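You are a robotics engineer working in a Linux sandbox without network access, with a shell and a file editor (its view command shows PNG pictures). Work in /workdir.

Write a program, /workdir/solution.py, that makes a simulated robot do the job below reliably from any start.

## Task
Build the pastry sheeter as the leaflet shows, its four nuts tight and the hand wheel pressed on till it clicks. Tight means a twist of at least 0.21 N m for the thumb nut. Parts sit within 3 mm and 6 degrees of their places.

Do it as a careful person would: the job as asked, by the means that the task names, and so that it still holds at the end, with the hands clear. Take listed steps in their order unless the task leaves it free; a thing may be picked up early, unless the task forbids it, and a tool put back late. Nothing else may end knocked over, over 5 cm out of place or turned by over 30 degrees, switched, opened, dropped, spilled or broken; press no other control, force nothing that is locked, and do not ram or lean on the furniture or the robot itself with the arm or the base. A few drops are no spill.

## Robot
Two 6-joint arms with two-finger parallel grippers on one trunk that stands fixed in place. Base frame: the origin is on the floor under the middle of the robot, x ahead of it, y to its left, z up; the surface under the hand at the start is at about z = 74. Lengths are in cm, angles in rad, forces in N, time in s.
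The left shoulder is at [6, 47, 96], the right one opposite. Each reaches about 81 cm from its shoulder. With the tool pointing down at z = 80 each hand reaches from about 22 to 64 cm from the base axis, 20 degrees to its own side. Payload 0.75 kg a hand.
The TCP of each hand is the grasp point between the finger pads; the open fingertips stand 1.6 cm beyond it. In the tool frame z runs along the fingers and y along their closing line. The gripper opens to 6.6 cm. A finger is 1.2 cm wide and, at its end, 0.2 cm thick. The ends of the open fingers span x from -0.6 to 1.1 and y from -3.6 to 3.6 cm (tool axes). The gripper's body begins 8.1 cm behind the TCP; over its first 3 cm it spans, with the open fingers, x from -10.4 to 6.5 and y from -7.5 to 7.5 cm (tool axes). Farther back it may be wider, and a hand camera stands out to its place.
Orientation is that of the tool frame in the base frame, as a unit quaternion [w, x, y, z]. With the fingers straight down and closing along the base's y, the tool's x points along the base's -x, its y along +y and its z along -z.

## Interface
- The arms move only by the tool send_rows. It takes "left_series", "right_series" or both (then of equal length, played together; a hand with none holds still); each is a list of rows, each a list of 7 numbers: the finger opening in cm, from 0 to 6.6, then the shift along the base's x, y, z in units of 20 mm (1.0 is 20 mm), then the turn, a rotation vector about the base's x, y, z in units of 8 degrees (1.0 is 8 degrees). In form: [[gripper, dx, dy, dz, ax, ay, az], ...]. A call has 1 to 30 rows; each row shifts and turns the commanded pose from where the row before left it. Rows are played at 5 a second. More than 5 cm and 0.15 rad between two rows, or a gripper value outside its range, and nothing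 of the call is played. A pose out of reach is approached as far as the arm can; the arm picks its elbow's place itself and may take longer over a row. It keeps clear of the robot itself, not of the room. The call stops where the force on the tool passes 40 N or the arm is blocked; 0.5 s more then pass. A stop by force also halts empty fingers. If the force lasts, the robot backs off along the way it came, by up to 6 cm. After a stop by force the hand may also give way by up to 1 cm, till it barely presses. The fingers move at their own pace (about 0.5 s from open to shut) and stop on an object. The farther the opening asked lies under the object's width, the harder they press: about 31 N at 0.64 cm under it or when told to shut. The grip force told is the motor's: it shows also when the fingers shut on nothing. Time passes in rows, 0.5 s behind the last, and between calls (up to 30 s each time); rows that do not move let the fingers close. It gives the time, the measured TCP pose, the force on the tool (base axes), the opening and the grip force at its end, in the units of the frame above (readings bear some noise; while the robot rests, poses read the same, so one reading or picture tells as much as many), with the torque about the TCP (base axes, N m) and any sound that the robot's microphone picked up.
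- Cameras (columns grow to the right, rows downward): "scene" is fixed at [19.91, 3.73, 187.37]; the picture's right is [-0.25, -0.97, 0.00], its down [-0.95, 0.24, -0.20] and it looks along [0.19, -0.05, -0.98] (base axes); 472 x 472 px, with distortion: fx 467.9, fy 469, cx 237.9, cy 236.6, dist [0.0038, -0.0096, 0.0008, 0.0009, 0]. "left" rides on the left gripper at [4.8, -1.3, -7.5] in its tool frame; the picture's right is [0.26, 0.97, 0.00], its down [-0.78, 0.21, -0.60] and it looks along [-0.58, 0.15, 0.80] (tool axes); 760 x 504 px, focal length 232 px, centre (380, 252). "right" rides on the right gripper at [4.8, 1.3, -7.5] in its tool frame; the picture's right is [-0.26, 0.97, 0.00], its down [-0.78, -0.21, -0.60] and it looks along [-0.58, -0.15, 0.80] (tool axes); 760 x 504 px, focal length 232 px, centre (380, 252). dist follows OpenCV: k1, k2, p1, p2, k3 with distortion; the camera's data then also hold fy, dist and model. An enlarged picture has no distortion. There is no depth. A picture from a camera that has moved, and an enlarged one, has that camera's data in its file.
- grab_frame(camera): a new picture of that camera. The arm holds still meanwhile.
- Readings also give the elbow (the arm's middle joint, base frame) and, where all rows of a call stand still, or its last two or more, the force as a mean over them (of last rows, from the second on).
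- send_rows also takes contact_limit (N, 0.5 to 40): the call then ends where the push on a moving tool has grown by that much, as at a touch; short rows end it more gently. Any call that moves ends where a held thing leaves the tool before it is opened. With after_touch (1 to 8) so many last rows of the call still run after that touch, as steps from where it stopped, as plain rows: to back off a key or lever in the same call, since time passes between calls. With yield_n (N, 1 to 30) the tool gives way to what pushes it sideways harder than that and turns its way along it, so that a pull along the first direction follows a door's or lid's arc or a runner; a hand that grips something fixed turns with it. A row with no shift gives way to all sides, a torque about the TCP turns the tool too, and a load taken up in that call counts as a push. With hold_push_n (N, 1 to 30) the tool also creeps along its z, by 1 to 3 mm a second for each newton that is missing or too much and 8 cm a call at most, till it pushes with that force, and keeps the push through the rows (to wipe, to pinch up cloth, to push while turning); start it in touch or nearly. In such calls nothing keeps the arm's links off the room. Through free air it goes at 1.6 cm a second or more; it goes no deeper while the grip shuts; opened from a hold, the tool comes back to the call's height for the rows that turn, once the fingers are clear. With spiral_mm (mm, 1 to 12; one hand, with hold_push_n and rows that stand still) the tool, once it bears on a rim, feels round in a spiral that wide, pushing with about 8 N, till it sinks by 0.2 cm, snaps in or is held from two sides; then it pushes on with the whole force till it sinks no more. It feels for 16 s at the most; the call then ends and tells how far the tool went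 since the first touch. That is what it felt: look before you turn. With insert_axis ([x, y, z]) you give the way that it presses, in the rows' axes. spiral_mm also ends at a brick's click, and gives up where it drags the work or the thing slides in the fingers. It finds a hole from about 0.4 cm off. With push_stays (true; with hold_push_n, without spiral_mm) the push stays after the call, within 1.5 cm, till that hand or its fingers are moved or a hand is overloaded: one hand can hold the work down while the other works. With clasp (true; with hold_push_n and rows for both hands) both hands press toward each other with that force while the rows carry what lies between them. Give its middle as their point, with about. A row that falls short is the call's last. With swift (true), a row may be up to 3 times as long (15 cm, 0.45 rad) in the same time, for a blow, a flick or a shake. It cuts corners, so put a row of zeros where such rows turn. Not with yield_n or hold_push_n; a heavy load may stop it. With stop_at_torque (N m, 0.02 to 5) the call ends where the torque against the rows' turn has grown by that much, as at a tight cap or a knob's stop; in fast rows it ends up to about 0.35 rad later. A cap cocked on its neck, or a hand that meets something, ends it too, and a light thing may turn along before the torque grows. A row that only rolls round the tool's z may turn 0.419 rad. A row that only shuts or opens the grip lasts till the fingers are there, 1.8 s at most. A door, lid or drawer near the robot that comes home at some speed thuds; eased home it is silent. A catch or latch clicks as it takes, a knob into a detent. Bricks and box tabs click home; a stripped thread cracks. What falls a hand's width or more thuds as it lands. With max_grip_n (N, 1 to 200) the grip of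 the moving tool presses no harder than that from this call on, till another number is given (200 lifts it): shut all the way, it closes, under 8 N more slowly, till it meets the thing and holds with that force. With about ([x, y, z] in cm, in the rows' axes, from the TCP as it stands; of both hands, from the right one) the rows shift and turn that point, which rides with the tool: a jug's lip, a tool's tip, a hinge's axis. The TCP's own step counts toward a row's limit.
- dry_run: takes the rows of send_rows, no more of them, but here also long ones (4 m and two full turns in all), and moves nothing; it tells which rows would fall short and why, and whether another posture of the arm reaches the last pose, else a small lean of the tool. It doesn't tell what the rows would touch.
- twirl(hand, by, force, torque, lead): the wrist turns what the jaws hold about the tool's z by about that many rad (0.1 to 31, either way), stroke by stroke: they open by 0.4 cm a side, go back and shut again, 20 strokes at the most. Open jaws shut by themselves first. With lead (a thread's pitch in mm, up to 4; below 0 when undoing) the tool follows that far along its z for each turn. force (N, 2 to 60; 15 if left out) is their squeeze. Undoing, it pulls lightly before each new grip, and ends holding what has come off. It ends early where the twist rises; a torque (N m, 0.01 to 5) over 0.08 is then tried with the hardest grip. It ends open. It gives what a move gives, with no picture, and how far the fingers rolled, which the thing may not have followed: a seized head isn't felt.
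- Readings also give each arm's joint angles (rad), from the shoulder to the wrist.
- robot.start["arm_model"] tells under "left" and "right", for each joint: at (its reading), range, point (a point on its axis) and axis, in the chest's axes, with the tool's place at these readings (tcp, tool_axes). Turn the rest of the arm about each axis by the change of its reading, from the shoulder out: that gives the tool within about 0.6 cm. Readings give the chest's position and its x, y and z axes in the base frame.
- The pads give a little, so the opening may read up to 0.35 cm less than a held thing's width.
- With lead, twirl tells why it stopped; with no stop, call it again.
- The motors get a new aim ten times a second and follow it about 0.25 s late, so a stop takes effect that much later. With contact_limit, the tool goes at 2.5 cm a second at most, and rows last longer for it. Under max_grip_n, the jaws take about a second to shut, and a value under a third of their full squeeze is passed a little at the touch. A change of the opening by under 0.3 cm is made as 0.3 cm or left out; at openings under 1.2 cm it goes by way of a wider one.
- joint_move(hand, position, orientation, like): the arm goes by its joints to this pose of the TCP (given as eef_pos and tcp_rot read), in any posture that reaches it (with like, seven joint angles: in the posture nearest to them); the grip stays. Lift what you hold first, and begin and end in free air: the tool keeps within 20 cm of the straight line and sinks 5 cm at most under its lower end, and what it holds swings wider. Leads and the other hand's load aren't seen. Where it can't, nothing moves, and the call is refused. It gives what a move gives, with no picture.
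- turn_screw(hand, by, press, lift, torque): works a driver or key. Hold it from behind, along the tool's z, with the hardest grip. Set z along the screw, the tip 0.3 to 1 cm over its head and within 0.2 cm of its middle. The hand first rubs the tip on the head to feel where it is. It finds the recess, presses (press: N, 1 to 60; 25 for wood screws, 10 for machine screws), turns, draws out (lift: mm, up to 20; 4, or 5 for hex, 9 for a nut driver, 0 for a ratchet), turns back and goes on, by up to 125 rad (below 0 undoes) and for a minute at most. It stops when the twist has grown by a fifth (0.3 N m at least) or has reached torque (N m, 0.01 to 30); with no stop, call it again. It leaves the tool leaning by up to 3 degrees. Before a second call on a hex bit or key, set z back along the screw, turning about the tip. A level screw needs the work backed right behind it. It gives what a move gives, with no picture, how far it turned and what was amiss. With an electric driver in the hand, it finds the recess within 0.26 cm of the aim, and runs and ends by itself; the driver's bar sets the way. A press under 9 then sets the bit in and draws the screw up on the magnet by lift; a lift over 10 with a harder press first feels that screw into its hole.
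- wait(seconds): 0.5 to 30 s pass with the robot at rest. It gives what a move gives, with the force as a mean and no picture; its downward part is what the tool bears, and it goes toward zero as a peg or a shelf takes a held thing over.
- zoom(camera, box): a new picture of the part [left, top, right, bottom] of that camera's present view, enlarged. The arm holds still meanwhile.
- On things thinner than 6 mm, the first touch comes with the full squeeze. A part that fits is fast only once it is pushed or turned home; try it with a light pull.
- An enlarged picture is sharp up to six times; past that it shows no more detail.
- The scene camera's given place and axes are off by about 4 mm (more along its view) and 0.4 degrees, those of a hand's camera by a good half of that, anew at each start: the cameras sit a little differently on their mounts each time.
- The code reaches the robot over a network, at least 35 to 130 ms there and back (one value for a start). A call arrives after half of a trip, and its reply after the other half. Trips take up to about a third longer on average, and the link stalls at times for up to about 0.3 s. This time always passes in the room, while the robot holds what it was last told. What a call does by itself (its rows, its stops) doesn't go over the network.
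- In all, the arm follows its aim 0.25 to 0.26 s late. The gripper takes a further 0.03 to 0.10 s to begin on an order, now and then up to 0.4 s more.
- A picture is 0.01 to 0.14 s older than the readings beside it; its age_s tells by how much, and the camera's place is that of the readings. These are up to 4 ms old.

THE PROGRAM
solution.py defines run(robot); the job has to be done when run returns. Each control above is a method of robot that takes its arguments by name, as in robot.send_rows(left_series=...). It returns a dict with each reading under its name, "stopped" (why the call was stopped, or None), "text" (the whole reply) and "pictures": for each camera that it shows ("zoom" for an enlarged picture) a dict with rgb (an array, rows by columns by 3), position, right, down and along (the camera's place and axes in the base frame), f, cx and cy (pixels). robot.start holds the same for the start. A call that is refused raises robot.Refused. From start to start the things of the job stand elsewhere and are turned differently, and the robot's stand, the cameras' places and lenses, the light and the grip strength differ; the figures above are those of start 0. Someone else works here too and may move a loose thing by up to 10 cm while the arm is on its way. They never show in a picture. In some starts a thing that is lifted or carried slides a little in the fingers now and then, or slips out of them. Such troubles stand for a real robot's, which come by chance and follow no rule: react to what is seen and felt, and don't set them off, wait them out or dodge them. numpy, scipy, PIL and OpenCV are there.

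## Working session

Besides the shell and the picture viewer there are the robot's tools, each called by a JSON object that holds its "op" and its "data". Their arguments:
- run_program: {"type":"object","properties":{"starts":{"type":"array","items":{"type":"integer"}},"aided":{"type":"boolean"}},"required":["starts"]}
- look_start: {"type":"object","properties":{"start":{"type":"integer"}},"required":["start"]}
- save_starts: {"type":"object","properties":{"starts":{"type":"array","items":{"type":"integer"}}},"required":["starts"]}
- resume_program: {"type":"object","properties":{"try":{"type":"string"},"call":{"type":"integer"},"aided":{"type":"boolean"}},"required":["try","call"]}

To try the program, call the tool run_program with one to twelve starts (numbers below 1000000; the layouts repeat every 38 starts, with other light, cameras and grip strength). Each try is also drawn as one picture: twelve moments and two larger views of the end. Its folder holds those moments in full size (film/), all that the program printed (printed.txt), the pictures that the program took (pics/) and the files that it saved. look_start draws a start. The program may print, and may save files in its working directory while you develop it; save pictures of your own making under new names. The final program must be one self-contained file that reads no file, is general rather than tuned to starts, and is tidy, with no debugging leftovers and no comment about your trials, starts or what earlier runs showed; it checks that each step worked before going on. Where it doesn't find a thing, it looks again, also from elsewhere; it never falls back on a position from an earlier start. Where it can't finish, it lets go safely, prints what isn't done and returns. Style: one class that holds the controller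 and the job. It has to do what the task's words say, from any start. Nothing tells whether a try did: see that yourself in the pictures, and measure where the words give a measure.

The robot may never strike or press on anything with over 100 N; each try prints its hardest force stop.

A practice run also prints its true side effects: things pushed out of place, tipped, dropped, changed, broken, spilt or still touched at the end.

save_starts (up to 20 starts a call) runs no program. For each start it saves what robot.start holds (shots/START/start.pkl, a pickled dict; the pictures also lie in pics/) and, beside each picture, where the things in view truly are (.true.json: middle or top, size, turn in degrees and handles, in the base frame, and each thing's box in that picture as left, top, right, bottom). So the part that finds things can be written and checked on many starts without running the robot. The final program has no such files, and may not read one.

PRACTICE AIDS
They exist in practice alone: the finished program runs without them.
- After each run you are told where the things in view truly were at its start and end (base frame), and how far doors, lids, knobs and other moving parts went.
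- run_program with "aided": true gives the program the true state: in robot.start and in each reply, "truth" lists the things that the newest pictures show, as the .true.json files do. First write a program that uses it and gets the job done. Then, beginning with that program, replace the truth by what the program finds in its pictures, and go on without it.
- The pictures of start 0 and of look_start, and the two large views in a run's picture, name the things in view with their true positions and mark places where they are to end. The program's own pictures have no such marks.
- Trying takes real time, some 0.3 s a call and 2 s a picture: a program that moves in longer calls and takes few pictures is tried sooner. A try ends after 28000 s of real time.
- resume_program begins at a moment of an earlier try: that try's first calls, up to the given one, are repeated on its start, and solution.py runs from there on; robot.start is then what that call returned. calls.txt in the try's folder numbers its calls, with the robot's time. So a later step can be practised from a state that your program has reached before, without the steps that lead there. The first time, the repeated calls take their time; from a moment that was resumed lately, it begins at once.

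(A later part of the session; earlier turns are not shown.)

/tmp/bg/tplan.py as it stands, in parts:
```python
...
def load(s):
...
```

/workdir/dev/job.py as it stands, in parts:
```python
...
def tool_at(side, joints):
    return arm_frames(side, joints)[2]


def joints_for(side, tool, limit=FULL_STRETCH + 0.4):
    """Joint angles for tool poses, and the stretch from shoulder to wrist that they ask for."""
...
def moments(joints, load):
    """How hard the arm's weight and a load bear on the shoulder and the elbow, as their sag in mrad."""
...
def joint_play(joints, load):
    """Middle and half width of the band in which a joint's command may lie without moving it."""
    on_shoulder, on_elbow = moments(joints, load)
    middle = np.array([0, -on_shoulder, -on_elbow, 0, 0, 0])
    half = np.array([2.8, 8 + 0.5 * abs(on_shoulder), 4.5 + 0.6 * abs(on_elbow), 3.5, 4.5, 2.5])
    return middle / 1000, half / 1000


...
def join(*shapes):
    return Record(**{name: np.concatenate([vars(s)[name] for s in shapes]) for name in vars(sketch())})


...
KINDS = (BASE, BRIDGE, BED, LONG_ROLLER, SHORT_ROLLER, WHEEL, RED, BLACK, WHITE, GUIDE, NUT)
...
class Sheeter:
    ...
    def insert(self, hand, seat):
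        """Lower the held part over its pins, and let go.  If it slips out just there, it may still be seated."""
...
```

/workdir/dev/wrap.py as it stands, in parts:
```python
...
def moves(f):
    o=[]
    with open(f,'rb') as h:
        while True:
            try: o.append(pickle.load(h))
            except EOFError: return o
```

```bash
cd /workdir && export OMP_NUM_THREADS=1 OPENBLAS_NUM_THREADS=1; cat > dev/mv.py <<'EOF'
import sys; sys.path.insert(0,'/workdir/dev')
from wrap import *
run=sys.argv[1]; M=moves('/workdir/runs/%s/moves.pkl'%run); load={k.name:k.mass for k in KINDS}
for r in sys.argv[2:]:
    a,b=map(int,r.split('-'))
    for m in M:
        if a<=m['n']<=b:
            L=load.get(m['held'],0); q0,q=m['q0'],m['q']; mid,half=joint_play(q,L); t0,t=tool_at(m['side'],q0),tool_at(m['side'],q)
            print(m['n'],'/'.join(w[:7] for w in m['who'][1:] if w!='slide')[:16].ljust(16),'rows',len(m['aims']),'d %.1f>%.1f z %.1f>%.1f M%.1f'%(joints_for(m['side'],t0)[1],joints_for(m['side'],t)[1],t0[2,3],t[2,3],moments(q,L)[0]),'dq',((q-q0)[1:3]*1e3).round(),'daim',((m['aims'][-1]-m['a0'])[1:3]*1e3).round(),'lead/half',((m['aims'][-1]-q-mid)/half)[1:3].round(1),'F',np.round(m['F']))
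    print()
EOF
python3 dev/mv.py 058_start70 293-309; python3 dev/mv.py 058_start60 400-417; grep -h 'rouble: stopped' runs/058_start70/log.txt | head -4 | cut -c90-400; grep -h -A3 'plan long-axle' runs/04*_start{22,32}/log.txt | grep plan | cut -c1-90
```

```text
293 travel/line_up/i rows 7 d 36.6>41.4 z 81.1>96.1 M19.7 dq [-265. -206.] daim [-265. -208.] lead/half [-1.3 -0.7] F [ -0.  -1. -15.]
294 travel/line_up/i rows 25 d 41.4>58.2 z 96.1>95.1 M36.5 dq [  711. -1071.] daim [  731. -1063.] lead/half [0.5 0.4] F [-21.  22.  -9.]
295 travel/line_up/i rows 9 d 58.2>57.7 z 95.1>85.5 M38.0 dq [144.  48.] daim [137.  79.] lead/half [0.3 3.1] F [ 4. -4.  2.]
298 line_up          rows 2 d 57.7>57.7 z 85.5>85.5 M38.0 dq [ 0. -1.] daim [-9. -9.] lead/half [-0.   2.4] F [-18.  20.  -5.]
299 settle           rows 4 d 57.7>57.5 z 85.5>83.7 M38.1 dq [21. 21.] daim [28. 24.] lead/half [0.3 1.9] F [-12.  12.  -3.]
300 settle           rows 3 d 57.5>58.0 z 83.7>84.1 M38.3 dq [ 17. -49.] daim [ 14. -54.] lead/half [0.4 0.9] F [-24.  25.  -5.]
301 settle           rows 2 d 58.0>58.2 z 84.1>84.1 M38.3 dq [  8. -18.] daim [ 11. -22.] lead/half [ 0.7 -0.2] F [-23.  26.  -5.]
302 settle           rows 3 d 58.2>58.3 z 84.1>84.4 M38.3 dq [  0. -11.] daim [-52.  -6.] lead/half [-1.  -0.2] F [ -3.   3. -15.]
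303 settle           rows 2 d 58.3>58.0 z 84.4>83.7 M38.2 dq [-3. 26.] daim [-1. 28.] lead/half [-1.  -0.6] F [-8.  6. -3.]
304 recover          rows 8 d 58.0>58.9 z 83.7>86.6 M38.4 dq [   5. -109.] daim [-97. -95.] lead/half [-2.4  2.2] F [ 17. -18. -19.]
307 travel/line_up/i rows 8 d 58.9>59.1 z 86.6>87.3 M38.3 dq [  1. -34.] daim [-112.  -25.] lead/half [-6.5  3. ] F [-0.  1.  0.]
308 recover          rows 14 d 59.1>59.9 z 87.3>90.4 M38.4 dq [  14. -131.] daim [-90. -94.] lead/half [-2.4  4.2] F [-25.  26.  -8.]
309 recover          rows 11 d 59.9>59.8 z 90.4>89.7 M38.3 dq [-0. 20.] daim [-152.   36.] lead/half [-4.2  2.4] F [-26.  26.  -9.]

400 travel/line_up/i rows 16 d 35.0>57.5 z 96.1>95.9 M35.8 dq [  887. -1270.] daim [  907. -1275.] lead/half [ 0.9 -1.1] F [-21.  21. -10.]
401 travel/line_up/i rows 8 d 57.5>55.1 z 95.9>85.8 M36.1 dq [ 66. 218.] daim [ 61. 243.] lead/half [0.7 1.1] F [ 1. -1.  2.]
404 line_up          rows 4 d 55.1>56.1 z 85.8>84.8 M36.7 dq [ 59. -85.] daim [  66. -118.] lead/half [ 1.  -1.9] F [-19.  20.  -4.]
407 line_up          rows 3 d 56.1>55.7 z 84.8>83.5 M36.5 dq [ 1. 36.] daim [-79.  67.] lead/half [-2.1  1.4] F [-9.  8. -3.]
408 recover          rows 8 d 55.7>56.7 z 83.5>86.2 M36.7 dq [ -2. -92.] daim [-107.  -75.] lead/half [-2.6  2.6] F [ 18. -18. -20.]
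411 travel/line_up/i rows 10 d 56.7>58.4 z 86.2>91.4 M36.9 dq [  -3. -173.] daim [ -69. -139.] lead/half [-5.1  5.5] F [ 5. -5.  2.]
412 recover          rows 11 d 58.4>59.6 z 91.4>96.6 M36.9 dq [  11. -190.] daim [   5. -185.] lead/half [1.2 1.5] F [-22.  24. -12.]
415 travel/line_up/i rows 12 d 59.6>59.3 z 96.6>94.4 M37.0 dq [ 6. 61.] daim [-197.  291.] lead/half [-6.5 21.9] F [-24.  23. -11.]
416 recover          rows 11 d 59.3>59.7 z 94.4>96.6 M37.0 dq [  2. -75.] daim [-109.  -44.] lead/half [-2.8  3.8] F [-2.  0.  0.]
417 recover          rows 10 d 59.7>59.6 z 96.6>95.8 M36.9 dq [ 0. 23.] daim [-144.   31.] lead/half [-4.1  1.7] F [ 6. -5.  2.]

e readings are from after the stop); the commanded pose is now the measured one
e readings are from after the stop); the commanded pose is now the measured one
he readings are from after the stop); the commanded pose is now the measured one
e readings are from after the stop); the commanded pose is now the measured one
277 m9 plan long-axle roller 2s cost 12.1 left -1.5/+10 
289 m9 plan long-axle roller 2s cost 10.8 left -1.5/+10 
380 m12 plan long-axle roller 4s cost 24.1 right +1.5/+40 via [ 30. -10.  96.] -3.0/+20
384 m12 plan long-axle roller 3s cost 28.1 right +1.5/+30 via [ 30. -10.  96.] -3.0/+20
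416 m13 plan long-axle roller 3s cost 21.9 right +1.5/-10 via [30. 10. 96.] -1.5/+20
419 m13 plan long-axle roller 3s cost 21.8 right +1.5/-10 via [30. 10. 96.] -1.5/+20
423 m13 plan long-axle roller 3s cost 21.7 right +1.5/-10 via [30. 10. 96.] -1.5/+20
427 m13 plan long-axle roller 3s cost 19.9 right +1.5/-20 via [30. 10. 86.] -1.5/+20
431 m14 plan long-axle roller 3s cost 20.1 right +1.5/-20 via [30. 10. 86.] -1.5/+20
463 m15 plan long-axle roller 3s cost 23.6 right +3.0/-20 via [30. 10. 86.] -1.5/+20
467 m15 plan long-axle roller 4s cost 26.7 right -3.0/+30 via [30. 10. 96.] +1.5/+40
491 m16 plan long-axle roller 3s cost 13.0 left -3.0/+10 
519 m18 plan long-axle roller 3s cost 24.8 right +0.0/-10 via [ 30. -10.  96.] -3.0/+10
522 m18 plan long-axle roller 3s cost 20.2 right +1.5/-20 via [30. 10. 86.] -1.5/+20
526 m18 plan long-axle roller 3s cost 20.1 right +1.5/-20 via [30. 10. 86.] -1.5/+20
530 m19 plan long-axle roller 3s cost 21.8 right +1.5/-10 via [30. 10. 96.] -1.5/+20
534 m19 plan long-axle roller 3s cost 21.8 right +1.5/-10 via [30. 10. 96.] -1.5/+20
281 m9 plan long-axle roller 2s cost 14.4 left -1.5/+10 
293 m9 plan long-axle roller 2s cost 12.8 left -1.5/+10 
277 m9 plan long-axle roller 2s cost 18.6 left +1.5/-10 
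291 m10 plan long-axle roller 2s cost 15.2 left +1.5/-10 
```

```bash
cd /workdir && export OMP_NUM_THREADS=1 OPENBLAS_NUM_THREADS=1; python3 dev/mv.py 058_start47 258-266 911-914 974-976 1170-1172 1613-1615 | cut -c1-170; grep -E 'SCREW|plan thumb|rouble' runs/058_start47/log.txt | awk '$1>690 || /rouble/' | cut -c1-92 | awk 'NR<16 || NR%5==0 || /rouble|plan/' | sed 's/stopped in row.*/stop/' | uniq | head -70
```

```text
260 line_up          rows 2 d 58.7>58.8 z 93.9>93.8 M29.5 dq [  8. -12.] daim [  7. -12.] lead/half [ 0.7 -0.4] F [-33. -14.  -6.]
261 settle           rows 3 d 58.8>58.5 z 93.8>92.9 M29.4 dq [-4. 37.] daim [-49.  38.] lead/half [-1.1 -0.6] F [-24.  -9.  -6.]
262 recover          rows 11 d 58.5>59.8 z 92.9>98.0 M29.5 dq [  22. -209.] daim [   6. -173.] lead/half [0.6 5. ] F [16.  6.  6.]
265 travel/park/over rows 28 d 59.8>59.6 z 98.0>97.1 M29.4 dq [-15.  49.] daim [-1280.  1570.] lead/half [-55.1 182.8] F [-32. -14.  -8.]
266 recover          rows 9 d 59.6>59.7 z 97.1>101.0 M28.7 dq [-55. -25.] daim [-110.  -15.] lead/half [-1.2  1.9] F [ -2.   1. -10.]

911 swing/screw/scre rows 2 d 54.5>54.4 z 89.3>89.3 M26.5 dq [-4.  8.] daim [-4.  7.] lead/half [-0.9  0.3] F [24. 14. -1.]
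912 swing/screw/scre rows 2 d 54.4>54.4 z 89.3>89.4 M26.5 dq [ 0. -0.] daim [ 44. -19.] lead/half [ 1.2 -2. ] F [-0. -1.  2.]
913 swing/screw/scre rows 2 d 54.4>54.5 z 89.4>89.4 M26.5 dq [  5. -10.] daim [  6. -12.] lead/half [ 1.2 -2.2] F [-21. -15.  -1.]
914 swing/screw/scre rows 5 d 54.5>56.3 z 89.4>89.4 M27.3 dq [  74. -144.] daim [  78. -146.] lead/half [ 1.4 -2.4] F [2. 4. 3.]

974 swing/screw/scre rows 5 d 55.1>54.5 z 89.3>89.4 M26.5 dq [-25.  46.] daim [-25.  46.] lead/half [-1.   1.3] F [20. 12. -0.]
975 swing/screw/scre rows 5 d 54.5>55.7 z 89.4>89.4 M27.0 dq [ 51. -97.] daim [  99. -121.] lead/half [ 1.2 -1.7] F [-28. -22.   2.]
976 swing/screw/scre rows 3 d 55.7>56.4 z 89.4>89.4 M27.3 dq [ 30. -58.] daim [ 28. -52.] lead/half [ 1.2 -1. ] F [-7. -4.  1.]

1170 swing/screw/scre rows 7 d 57.6>55.1 z 89.0>89.1 M26.8 dq [-119.  228.] daim [-155.  229.] lead/half [-1.   0.4] F [26. 14.  0.]
1171 swing/screw/scre rows 5 d 55.1>54.4 z 89.1>89.3 M26.4 dq [-31.  53.] daim [-25.  47.] lead/half [-0.7 -0.4] F [16.  8.  2.]
1172 swing/screw/scre rows 2 d 54.4>54.6 z 89.3>89.3 M26.5 dq [  7. -16.] daim [ 49. -28.] lead/half [ 1.3 -1.9] F [-5. -2.  3.]

1613 swing/screw/scre rows 2 d 54.5>54.5 z 89.3>89.3 M26.5 dq [-1.  3.] daim [ 1. -2.] lead/half [-1.   1.1] F [20. 12. -4.]
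1614 swing/screw/scre rows 5 d 54.5>55.8 z 89.3>89.4 M27.1 dq [  56. -106.] daim [  99. -121.] lead/half [ 1.  -0.9] F [-22. -18.  -2.]
1615 swing/screw/scre rows 7 d 55.8>57.9 z 89.4>89.4 M28.1 dq [ 106. -200.] daim [ 105. -198.] lead/half [ 1.  -0.7] F [-2. -0.  2.]

Trouble: stop
    693 SCREW r lean 30 arc 1.5 left 6.6 -> 1.5 peak 0.00 w2.66 | -7 4
    699 SCREW r lean 30 arc 1.5 left 6.5 -> 1.5 peak 0.00 w2.63 | -16 -7
    705 SCREW r lean 30 arc 1.5 left 6.0 -> 1.5 peak 0.00 w2.63 | -11 -3
    713 SCREW r lean 30 arc 1.5 left 5.9 -> 1.5 peak 0.00 w2.63 | -15 -1
    719 SCREW r lean 30 arc 1.5 left 5.6 -> 1.5 peak 0.00 w2.63 | -13 -2
    725 SCREW r lean 30 arc 1.5 left 5.1 -> 1.5 peak 0.00 w2.63 | -8 11
    732 SCREW r lean 30 arc 1.5 left 4.9 -> 1.5 peak 0.00 w2.63 | -10 4
    738 SCREW r lean 30 arc 1.5 left 4.7 -> 1.5 peak 0.00 w2.63 | -10 8
    745 SCREW r lean 30 arc 1.5 left 4.4 -> 1.5 peak 0.00 w2.66 | -13 8
    752 SCREW r lean 30 arc 1.5 left 3.8 -> 1.5 peak 0.00 w2.63 | -11 2
    760 SCREW r lean 30 arc 1.5 left 3.7 -> 1.5 peak 0.00 w2.63 | -8 -5
    769 SCREW r lean 30 arc 1.5 left 3.3 -> 1.5 peak 0.00 w2.63 | -11 -7 -7 -10
    814 SCREW r lean 30 arc 1.5 left 1.7 -> 1.5 peak 0.00 w2.63 | 3 -10 -9 5
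    881 SCREW r lean 30 arc 1.5 left 0.8 -> 1.5 peak 0.22 w2.66 | 14 6 3 12 23 11 6 23 48
Trouble: stop
    1065 SCREW r lean 30 arc 1.5 left 0.6 -> 1.5 peak 0.15 w2.66 | 42 30 15 1 15 8 23 12
    1121 SCREW r lean 30 arc 1.5 left 0.8 -> 1.5 peak 0.10 w2.66 | 11 22 42 25 20 12
Trouble: stop
    1219 SCREW r lean 30 arc 1.5 left 0.8 -> 1.5 peak 0.09 w2.70 | 24 3 12 36 29 20 11 16 9
    1279 SCREW r lean 30 arc 1.5 left 0.7 -> 1.5 peak 0.12 w2.70 | 12 35 26 18 6 2 5 23 19
    1331 SCREW r lean 30 arc 1.5 left 0.7 -> 1.0 peak 0.12 w2.63 | 23 37 35 21
    1403 SCREW r lean 30 arc 1.5 left 0.7 -> 1.5 peak 0.13 w2.70 | 5 23 41 30 16 7 12 12 28
    1467 SCREW r lean 30 arc 1.5 left 0.6 -> 1.5 peak 0.14 w2.70 | 11 16 39 35 24 17 3 13 29
    1530 SCREW r lean 30 arc 1.5 left 0.9 -> 1.5 peak 0.09 w2.66 | 8 2 35 26 21 16 -2 16 36
    1599 SCREW r lean 30 arc 1.5 left 0.8 -> 1.5 peak 0.10 w2.66 | 12 -3 24 36 27 17 -0 15 5
Trouble: stop
    1749 SCREW r lean 30 arc 1.5 left 1.1 -> 1.5 peak 0.07 w2.66 | 19 4 13 44
    1808 SCREW r lean 30 arc 1.5 left 0.9 -> 1.5 peak 0.06 w2.63 | 19 11 3 8 23 42
    1874 SCREW r lean 30 arc 1.5 left 0.8 -> 1.5 peak 0.11 w2.63 | 20 14 -1 17 28 20 3 19 41
    1937 SCREW r lean 30 arc 1.5 left 0.9 -> 1.5 peak 0.13 w2.63 | 28 15 4 25 39 23 13 9 20 
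    1995 SCREW r lean 30 arc 1.5 left 1.1 -> 1.5 peak 0.14 w2.63 | 33 14 -1 35 41 23 14 11 2
    2059 SCREW r lean 30 arc 1.5 left 1.0 -> 1.2 peak 0.11 w2.63 | 21 15 3 17 40 25
Trouble: stop
    2136 SCREW r lean 30 arc 1.5 left 0.8 -> 1.2 peak 0.10 w2.63 | 28 17 8 19 6 15
    2193 SCREW r lean 30 arc 1.5 left 1.0 -> 1.5 peak 0.10 w2.63 | 22 23 7 20 32 18 8 10 32
```

```bash
cd /workdir && awk '/plan hand wheel/{f=1} f' runs/058_start61/log.txt | grep -v -E 'settle|slide' | cut -c1-130 | head -24;  grep -E 'plan thumb' runs/058_start61/log.txt | cut -c1-50 | awk 'NR%2==1' | tr '\n' ' '; grep -c SCREW runs/058_start61/log.txt; cat src/g_choosing.py
```

```text
1469 m82 plan hand wheel 2s None
    1476 sight hand whee sc 0.67 n 293 mm[ 6.2 -3.6 -2.4] deg[ 0.1  0.1 -1.1]
    1478 sight hand whee sc 0.58 n 273 mm[-0.3 -0.1 -0.1] deg[-0.   0.1  0.1]
    1482 shut 2.28
    1484 feel hand whee sc 0.64 n 210 mm[-0.8 -0.1  0.6] deg[0.5 0.9 0. ]
1484 m83 plan hand wheel 0s None
    1488 feel hand whee sc 0.64 n 211 mm[-0.2 -0.   0.3] deg[ 0.2  0.3 -0. ]
1492 m83 plan hand wheel 3s None
    1497 sight hand whee sc 0.65 n 291 mm[-1.1 -1.  -0.2] deg[ 0.1 -0.2 -0.2]
    1499 sight hand whee sc 0.64 n 272 mm[ 0.1  0.2 -0.4] deg[0.1 0.1 0. ]
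    1503 shut 2.28
    1505 feel hand whee sc 0.65 n 210 mm[ 0.6  1.2 -0.2] deg[ 0.1  0.2 -0.1]
1505 m83 plan hand wheel 0s None
    1507 feel hand whee sc 0.64 n 215 mm[0.2 0.3 0.3] deg[ 0.1 -0.  -0.2]
1511 m83 plan hand wheel 2s cost 46.8 right +0.0/+20 via [ 30. -10.  86.] +2.7/+72
    1516 sight hand whee sc 0.59 n 194 mm[ 1.2  0.6 -0.1] deg[ 0.1 -0.4 -0.2]
    1518 sight hand whee sc 0.60 n 178 mm[-0.3  0.3 -0. ] deg[-0.   0.1  0.1]
    1523 shut 2.28
    1525 feel hand whee sc 0.67 n 165 mm[ 0.2 -0.2 -0.1] deg[ 0.  -0.1  0.2]
1525 m84 plan hand wheel 0s cost 44.6 right +0.0/+20 via [ 30. -10.  86.] +2.7/+72
    1528 feel hand whee sc 0.54 n 163 mm[-0.3 -0.5  0.3] deg[ 0.1  0.1 -0. ]
    1531 sight hand whee sc 0.66 n 144 mm[ 0.4 -1.6  2. ] deg[0.2 0.2 0.9]
    1533 sight hand whee sc 0.58 n 129 mm[-1.6 -0.5 -0.5] deg[-0.2  0.6 -0.7]
    1538 shut 1.25
752 m24 plan thumb nut 0s cost 3.3 left +0.0/+20  947 m44 plan thumb nut 0s cost 4.5 left +0.0/-25  1211 m64 plan thumb nut 0s cost 1.3 left +0.0/+5  1342 m73 plan thumb nut 0s cost 1.8 left +0.0/-10  61

    # ------------------------------------------------------------ choosing

    def free_spots(self, part, stance):
        """Poses in which a kind of part would have room on the bare table."""
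        free = self.bare.copy()
        for shape, pose in self.standing():
            free[footprint(shape, pose)] = False
        room = CELL * cv2.distanceTransform(np.pad(free, 1).astype(np.uint8), cv2.DIST_L2, 5)[1:-1, 1:-1]
        spots = np.array([shift(x, y, TABLE) for x, y in GROUND[::8, ::8][room[::8, ::8] > 1.5]]).reshape(-1, 4, 4)
        stances = stance @ part.alike[::len(part.alike) // 4 or 1] if abs(stance[2, 2]) < 0.5 else [stance]
        groups = (spots @ turn(2, heading) @ rest for rest, heading in product(stances, range(0, 360, 30)))
        return np.concatenate([poses[room[cell_of(carry(poses, filled(part.shape)))].min(1) > 0.7] for poses in groups])

    def resting_site(self, part, stances=()):
        """Some free places on the table for a part; the more central and the nearer to upright, the better.

        A wheel's crank had best point away from the arm that may have to hold it out for the other.
        """
        hand, poses, costs = self.holder(part), [], []
        for stance in stances or part.kind.stances[bool(part.kind.stand):]:
            spots, same = self.free_spots(part.kind, stance), stance @ part.kind.alike
            awkward = np.maximum(24 - length(spots[:, :2, 3] - self.base[:2, 3], axis=1), 0)
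            awkward += strain(hand, spots @ hand.grasp.pose) if hand else 0
            for y in (-28, 0, 28):
                near = spots[np.argsort(length(spots[:, :2, 3] - (35, y), axis=1) + 2 * awkward)[:40]]
                poses += list(near)
                costs += list(np.abs(near[:, 1, 3]) / 10 + 15 * (1 - stance[2, 2]) - 10 * np.abs(same[:, 2, 0]).max())
        if not poses:
            raise RuntimeError(f"there is no room for the {part.kind.name}")
        poses, costs = np.array(poses), np.array(costs)
        if part.kind is WHEEL:
            away = poses[:, :3, 3] - SHOULDER[self.hands_near((self.base @ SEATS[-1].pose)[:3, 3])[1].side]
            costs += 4 * (1 - (poses[:, :3, 0] * away).sum(1) / length(away, axis=1))
        return site(part.kind, poses, self.world(), LEAVING, fall=1.5, costs=costs)

    def picks(self, part, world, count, goal=None):
        """For each hand, the best few ways to take a part, or to go on holding it; with a goal, to leave it there."""
        holder = self.holder(part)
        holds = [holder.grasp] if holder else part.kind.grasps + (part.kind.rescues if part.stray else [])
        places = [] if holder else [site(part.kind, surfaced(part) @ part.kind.alike, world, TAKING)]
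        on_pins = any(self.is_on(seat, part.pose, 0.8, seat.entry) for seat in self.open_seats(part.kind))
        if on_pins and not holder or goal and goal.final:
            holds = [grasp for grasp in holds if grasp.final]
        places += [goal] if goal else []
        return [way for hand in ([holder] if holder else self.hands)
                for way in islice(ways(hand, holds, places, part), count)]

    def plan(self, parts, seat, ahead=False):
        """The best way to bring one of the parts to its seat: a pick, and a meeting if one grasp will not do.

        With ahead, the seat's turn has not come, and the part is only to be laid ready for it.
        """
        goal = seat_site(seat, self.base, machine_before(seat, self.base) if ahead else self.world(without=parts))
        world = self.world()
        later = join(world, goal.world) if ahead else world
        best = least(way for part in parts * (not ahead) for way in self.picks(part, world, 1, goal))
        limit = best.cost - 1 - 2 * RELAY * best.part.relays if best else HOPELESS
        if limit < RELAY:
            return best

        def relayed(pick, take):
            both = seat.kind, pick.hand, pick.grasp, take.hand, take.grasp, later
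            meeting = meeting_on_table(*both, spots) if take.grasp.sink or not seat.kind.stand else None
            if not (meeting or ahead or take.grasp.sink or take.hand is pick.hand):
                meeting = meeting_in_air(*both)
            cost = pick.cost + RELAY + take.cost + (meeting.cost / 2 if meeting else HOPELESS)
            return changed(pick, meeting=meeting, cost=cost)

        holds = [grasp for grasp in seat.kind.grasps if grasp.final]
        count = None if seat.kind.stand else 40 if parts[0].stray else 20
        takes = [take for hand in self.hands for take in islice(ways(hand, holds, [goal]), count)]
        if not (takes or best or ahead):
            raise RuntimeError(f"no arm reaches the place of the {seat.kind.name}")
        if seat.kind is WHEEL and not best:
            count = 220
        stances = seat.kind.stances[bool(seat.kind.stand):][:None if parts[0].stray and seat.kind is not WHEEL else 1]
        spots = np.concatenate([self.free_spots(seat.kind, stance) for stance in stances])
        pairs = [(pick, take) for part in parts for pick in self.picks(part, world, count)
                 for take in takes if pick.cost + RELAY + take.cost < limit]
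        other = cheapest(pairs, [pick.cost + RELAY + take.cost for pick, take in pairs], relayed, 6)
        return other if other and other.cost < limit + 1 else best

    def pick_cost(self, part, world):
        return min((way.cost for way in self.picks(part, world, 1)), default=HOPELESS)

    def plan_nudge(self, part):
        """The best push that takes a part to a place where it can be gripped."""
        world, body = self.world(without=[part]), moved(part.kind.shape, part.pose)

        def pushes(way, distance):
            path = lifted(surfaced(part), np.arange(1, distance + 0.5), way)
            if (clearance(part.kind.shape, lifted(path, 0.4), world).min() > 0.1
                    and not self.scenery[cell_of(carry(path[-1], part.kind.shape.dots))].any()):
                push = least(best_push(hand, body, way, distance, world) for hand in self.hands)
                if push:
                    push.cost += self.pick_cost(changed(part, pose=path[-1]), world)
                    return push if push.cost < HOPELESS else None

        options = (least(pushes(way, distance) for way in turn(2, np.arange(0, 360, 30))[:, :3, 0])
                   for distance in (4, 8, 12))
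        return next(filter(None, options), None)
```

```bash
cd /workdir && export OMP_NUM_THREADS=1 OPENBLAS_NUM_THREADS=1; awk '$1==1538{f=1} f{print} $1==1553{exit}' runs/058_start61/log.txt | cut -c1-110; grep SCREW runs/058_start61/log.txt | awk '$9<1.9' | cut -c5-150; grep SCREW runs/058_start47/log.txt | awk '$1>814 && $1<912' | cut -c5-120; sed -n 102,106p src/f_looking.py; cat dev/mock.py | head -30; ls dev/*.pkl dev/*/ 2>/dev/null | head -20 | tr '\n' ' '
```

```text
    1538 shut 1.25
    1541 feel hand whee sc 0.53 n 71 mm[ 0.5  0.7 -1.9] deg[ 1.1 -2.9 -0.1]
1541 m84 plan hand wheel 0s None
    1547 slide [0.1 0.5 1.6] F[ 1. -4.  6.] d50.4
    1548 slide [0.1 1.2 0.6] F[-6. 10.  5.] d50.3
1550 m85 plan hand wheel 0s cost 35.8 left +2.7/+72 
    1553 sight hand whee sc 0.22 n 134 mm[ 6.1 -7.5  7.6] deg[-5.6 -2.4  0.7]
904 SCREW l lean 20 arc 1.9 left 1.4 -> 1.9 peak 0.00 w2.70 | -9 0 -5 -9 5
913 SCREW l lean 20 arc 1.9 left 0.9 -> 1.9 peak 0.00 w2.66 | -7 -6 -9 -6 -1
923 SCREW l lean 20 arc 1.9 left 0.3 -> 1.9 peak 0.00 w2.62 | -5 1 -3 -8 5
934 SCREW l lean 20 arc 1.9 left 0.1 -> 1.9 peak 0.13 w2.62 | -5 5 -5 17 -0 16 26
944 SCREW l lean 20 arc 1.9 left -0.0 -> 0.6 peak 0.35 w2.70 | 15 1 36 42 42 29
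1116 SCREW l lean 30 arc 1.7 left 1.7 -> 1.7 peak 0.00 w2.62 | -11 -6 -14 -14 -2
1125 SCREW l lean 30 arc 1.7 left 1.2 -> 1.7 peak 0.00 w2.70 | -5 -10 -11 -0 -8
1134 SCREW l lean 30 arc 1.7 left 1.0 -> 1.7 peak 0.00 w2.70 | -8 -11 -11 -6 2
1145 SCREW l lean 30 arc 1.7 left 0.7 -> 1.7 peak 0.00 w2.62 | -8 -6 -8 1 -0
1154 SCREW l lean 30 arc 1.7 left 0.4 -> 1.7 peak 0.00 w2.62 | -5 -11 -18 -5 -2
1172 SCREW l lean 30 arc 1.7 left -0.0 -> 1.7 peak 0.24 w2.62 | 16 24 26 38 27 24 3 5 27 25 18 23 9 23
1193 SCREW l lean 30 arc 1.7 left -0.0 -> 1.7 peak 0.23 w2.62 | 27 38 29 23 11 9 28 29 17 8 -7 18 33 28 21 -7 13
1199 SCREW l lean 30 arc 1.7 left -0.0 -> 0.5 peak 0.14 w2.58 | 8 21
1208 SCREW l lean 30 arc 1.7 left -0.0 -> 0.5 peak 0.27 w2.58 | 11 39 36 49 16
1339 SCREW l lean 0 arc 5.8 left 0.8 -> 3.2 peak 0.42 w2.62 | 6 12 1 4 9 4 17 50
1466 SCREW l lean 0 arc 5.8 left 1.0 -> 3.4 peak 0.41 w2.62 | 2 9 4 8 2 4 5 24 32 48
822 SCREW r lean 30 arc 1.5 left 1.4 -> 1.5 peak 0.00 w2.63 | -12 -5 -1 1
830 SCREW r lean 30 arc 1.5 left 1.1 -> 1.5 peak 0.00 w2.63 | -14 -13 -12 7
849 SCREW r lean 30 arc 1.5 left 0.8 -> 1.5 peak 0.22 w2.66 | 21 8 0 23 27 39 27 20 6 2 41 33
868 SCREW r lean 30 arc 1.5 left 0.8 -> 1.5 peak 0.24 w2.66 | 13 5 15 44 30 26 11 10 28 27 24 15 9 32 47
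881 SCREW r lean 30 arc 1.5 left 0.8 -> 1.5 peak 0.22 w2.66 | 14 6 3 12 23 11 6 23 48
900 SCREW r lean 30 arc 1.5 left 1.1 -> 1.5 peak 0.25 w2.63 | 24 18 -8 23 29 21 12 -4 26 39 31 20 13 17 43
    def fit_on(self, view, seat):
        """Fit a part where it belongs; being there counts in its favour."""
        found = fit(view, seat.kind.shape, self.base @ seat.pose, doubt(0.7, 0.07), (7, 4, 3))
        found.score += 0.08 * self.is_on(seat, found.pose) * (found.score > seat.kind.sure)
        return found
from tplan import *
import job
job.joint_play=lambda *a:(np.zeros(6),np.zeros(6))
def nm(k): return k.name[:2]+k.name.split()[-1][:2]
def desc(g):
    z=g.pose[:3,2]; return '%+.1f/%+.0f%s'%(carry(g.pose,PAD[None])[0,0],np.degrees(np.arcsin(np.clip(z[0] if abs(z[1])<.05 else np.hypot(*z[:2]),-1,1))),('*' if abs(g.pose[0,1])>.7 else '')+('' if g.final else '~'))
class Mock(Sheeter):
    def joints(s,h): return h.aim.copy()
    def width(s,h): return h.grasp.width if h.part else h.opening
    def send(s,h,aims,**k):
        A=np.array(aims); d=joints_for(h.side,tool_at(h.side,A))[1]; s.dmax=max(s.dmax,d.max()); s.calls+=(len(A)+29)//30; s.rows+=len(A)
        if (A<JOINT_LIMITS[0]-.25).any() or (A>JOINT_LIMITS[1]+.12).any(): s.out.append('LIM%s'%np.flatnonzero(((A<JOINT_LIMITS[0]-.25)|(A>JOINT_LIMITS[1]+.12)).any(0)))
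        h.aim=A[-1]
    def seek(s,h,way,force=6): s.reading={'text':'heard: snap'}
    def grips(s,*a): return True
    def sight(s,h,part,span): part.unsure=False
    def feel(s,h):
        g=h.grasp
        if g.square is not None and SQUARE: h.grasp=Record(**{**vars(g),'pose':g.square})
        h.grasp.cost=0.0; h.part.pose=s.tool(h)@inverse(h.grasp.pose)
    def sight_base(s,*a): return Record(pose=s.base,score=1,seen=200)
    def check_seated(s,*a): pass
    def survey(s):
        for h in s.hands: s.park(h)
    def search(s,k): pass
    def lose(s,part,why): raise RuntimeError(why+" (%.0f,%.0f)"%tuple(part.pose[:2,3]))
    def take_command(s,*a): pass
    def pick(s,h,part,pose,g):
        s.out.append('%s%s%s'%('>A' if s.holder(part) else '',h.side[0],desc(g))); super().pick(h,part,pose,g)
    def set_down(s,h,spot,*a,**k): s.out.append('>T(%.0f,%.0f%s)'%(*spot.pose[:2,3],'' if spot.pose[2,2]>.9 else ' r%.0f'%np.degrees(np.arccos(spot.pose[2,2])))); super().set_down(h,spot,*a,**k)
dev/Ts.pkl dev/fits.pkl  dev/__pycache__/: exp.cpython-313.pyc job.cpython-313.pyc kin.cpython-313.pyc nutlib.cpython-313.pyc wrap.cpython-313.pyc  dev/src_ctx10/: a_geometry.py b_sheeter.py c_vision.py d_planning.py e_motion.py f_looking.py g_choosing.py h_job.py  
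```

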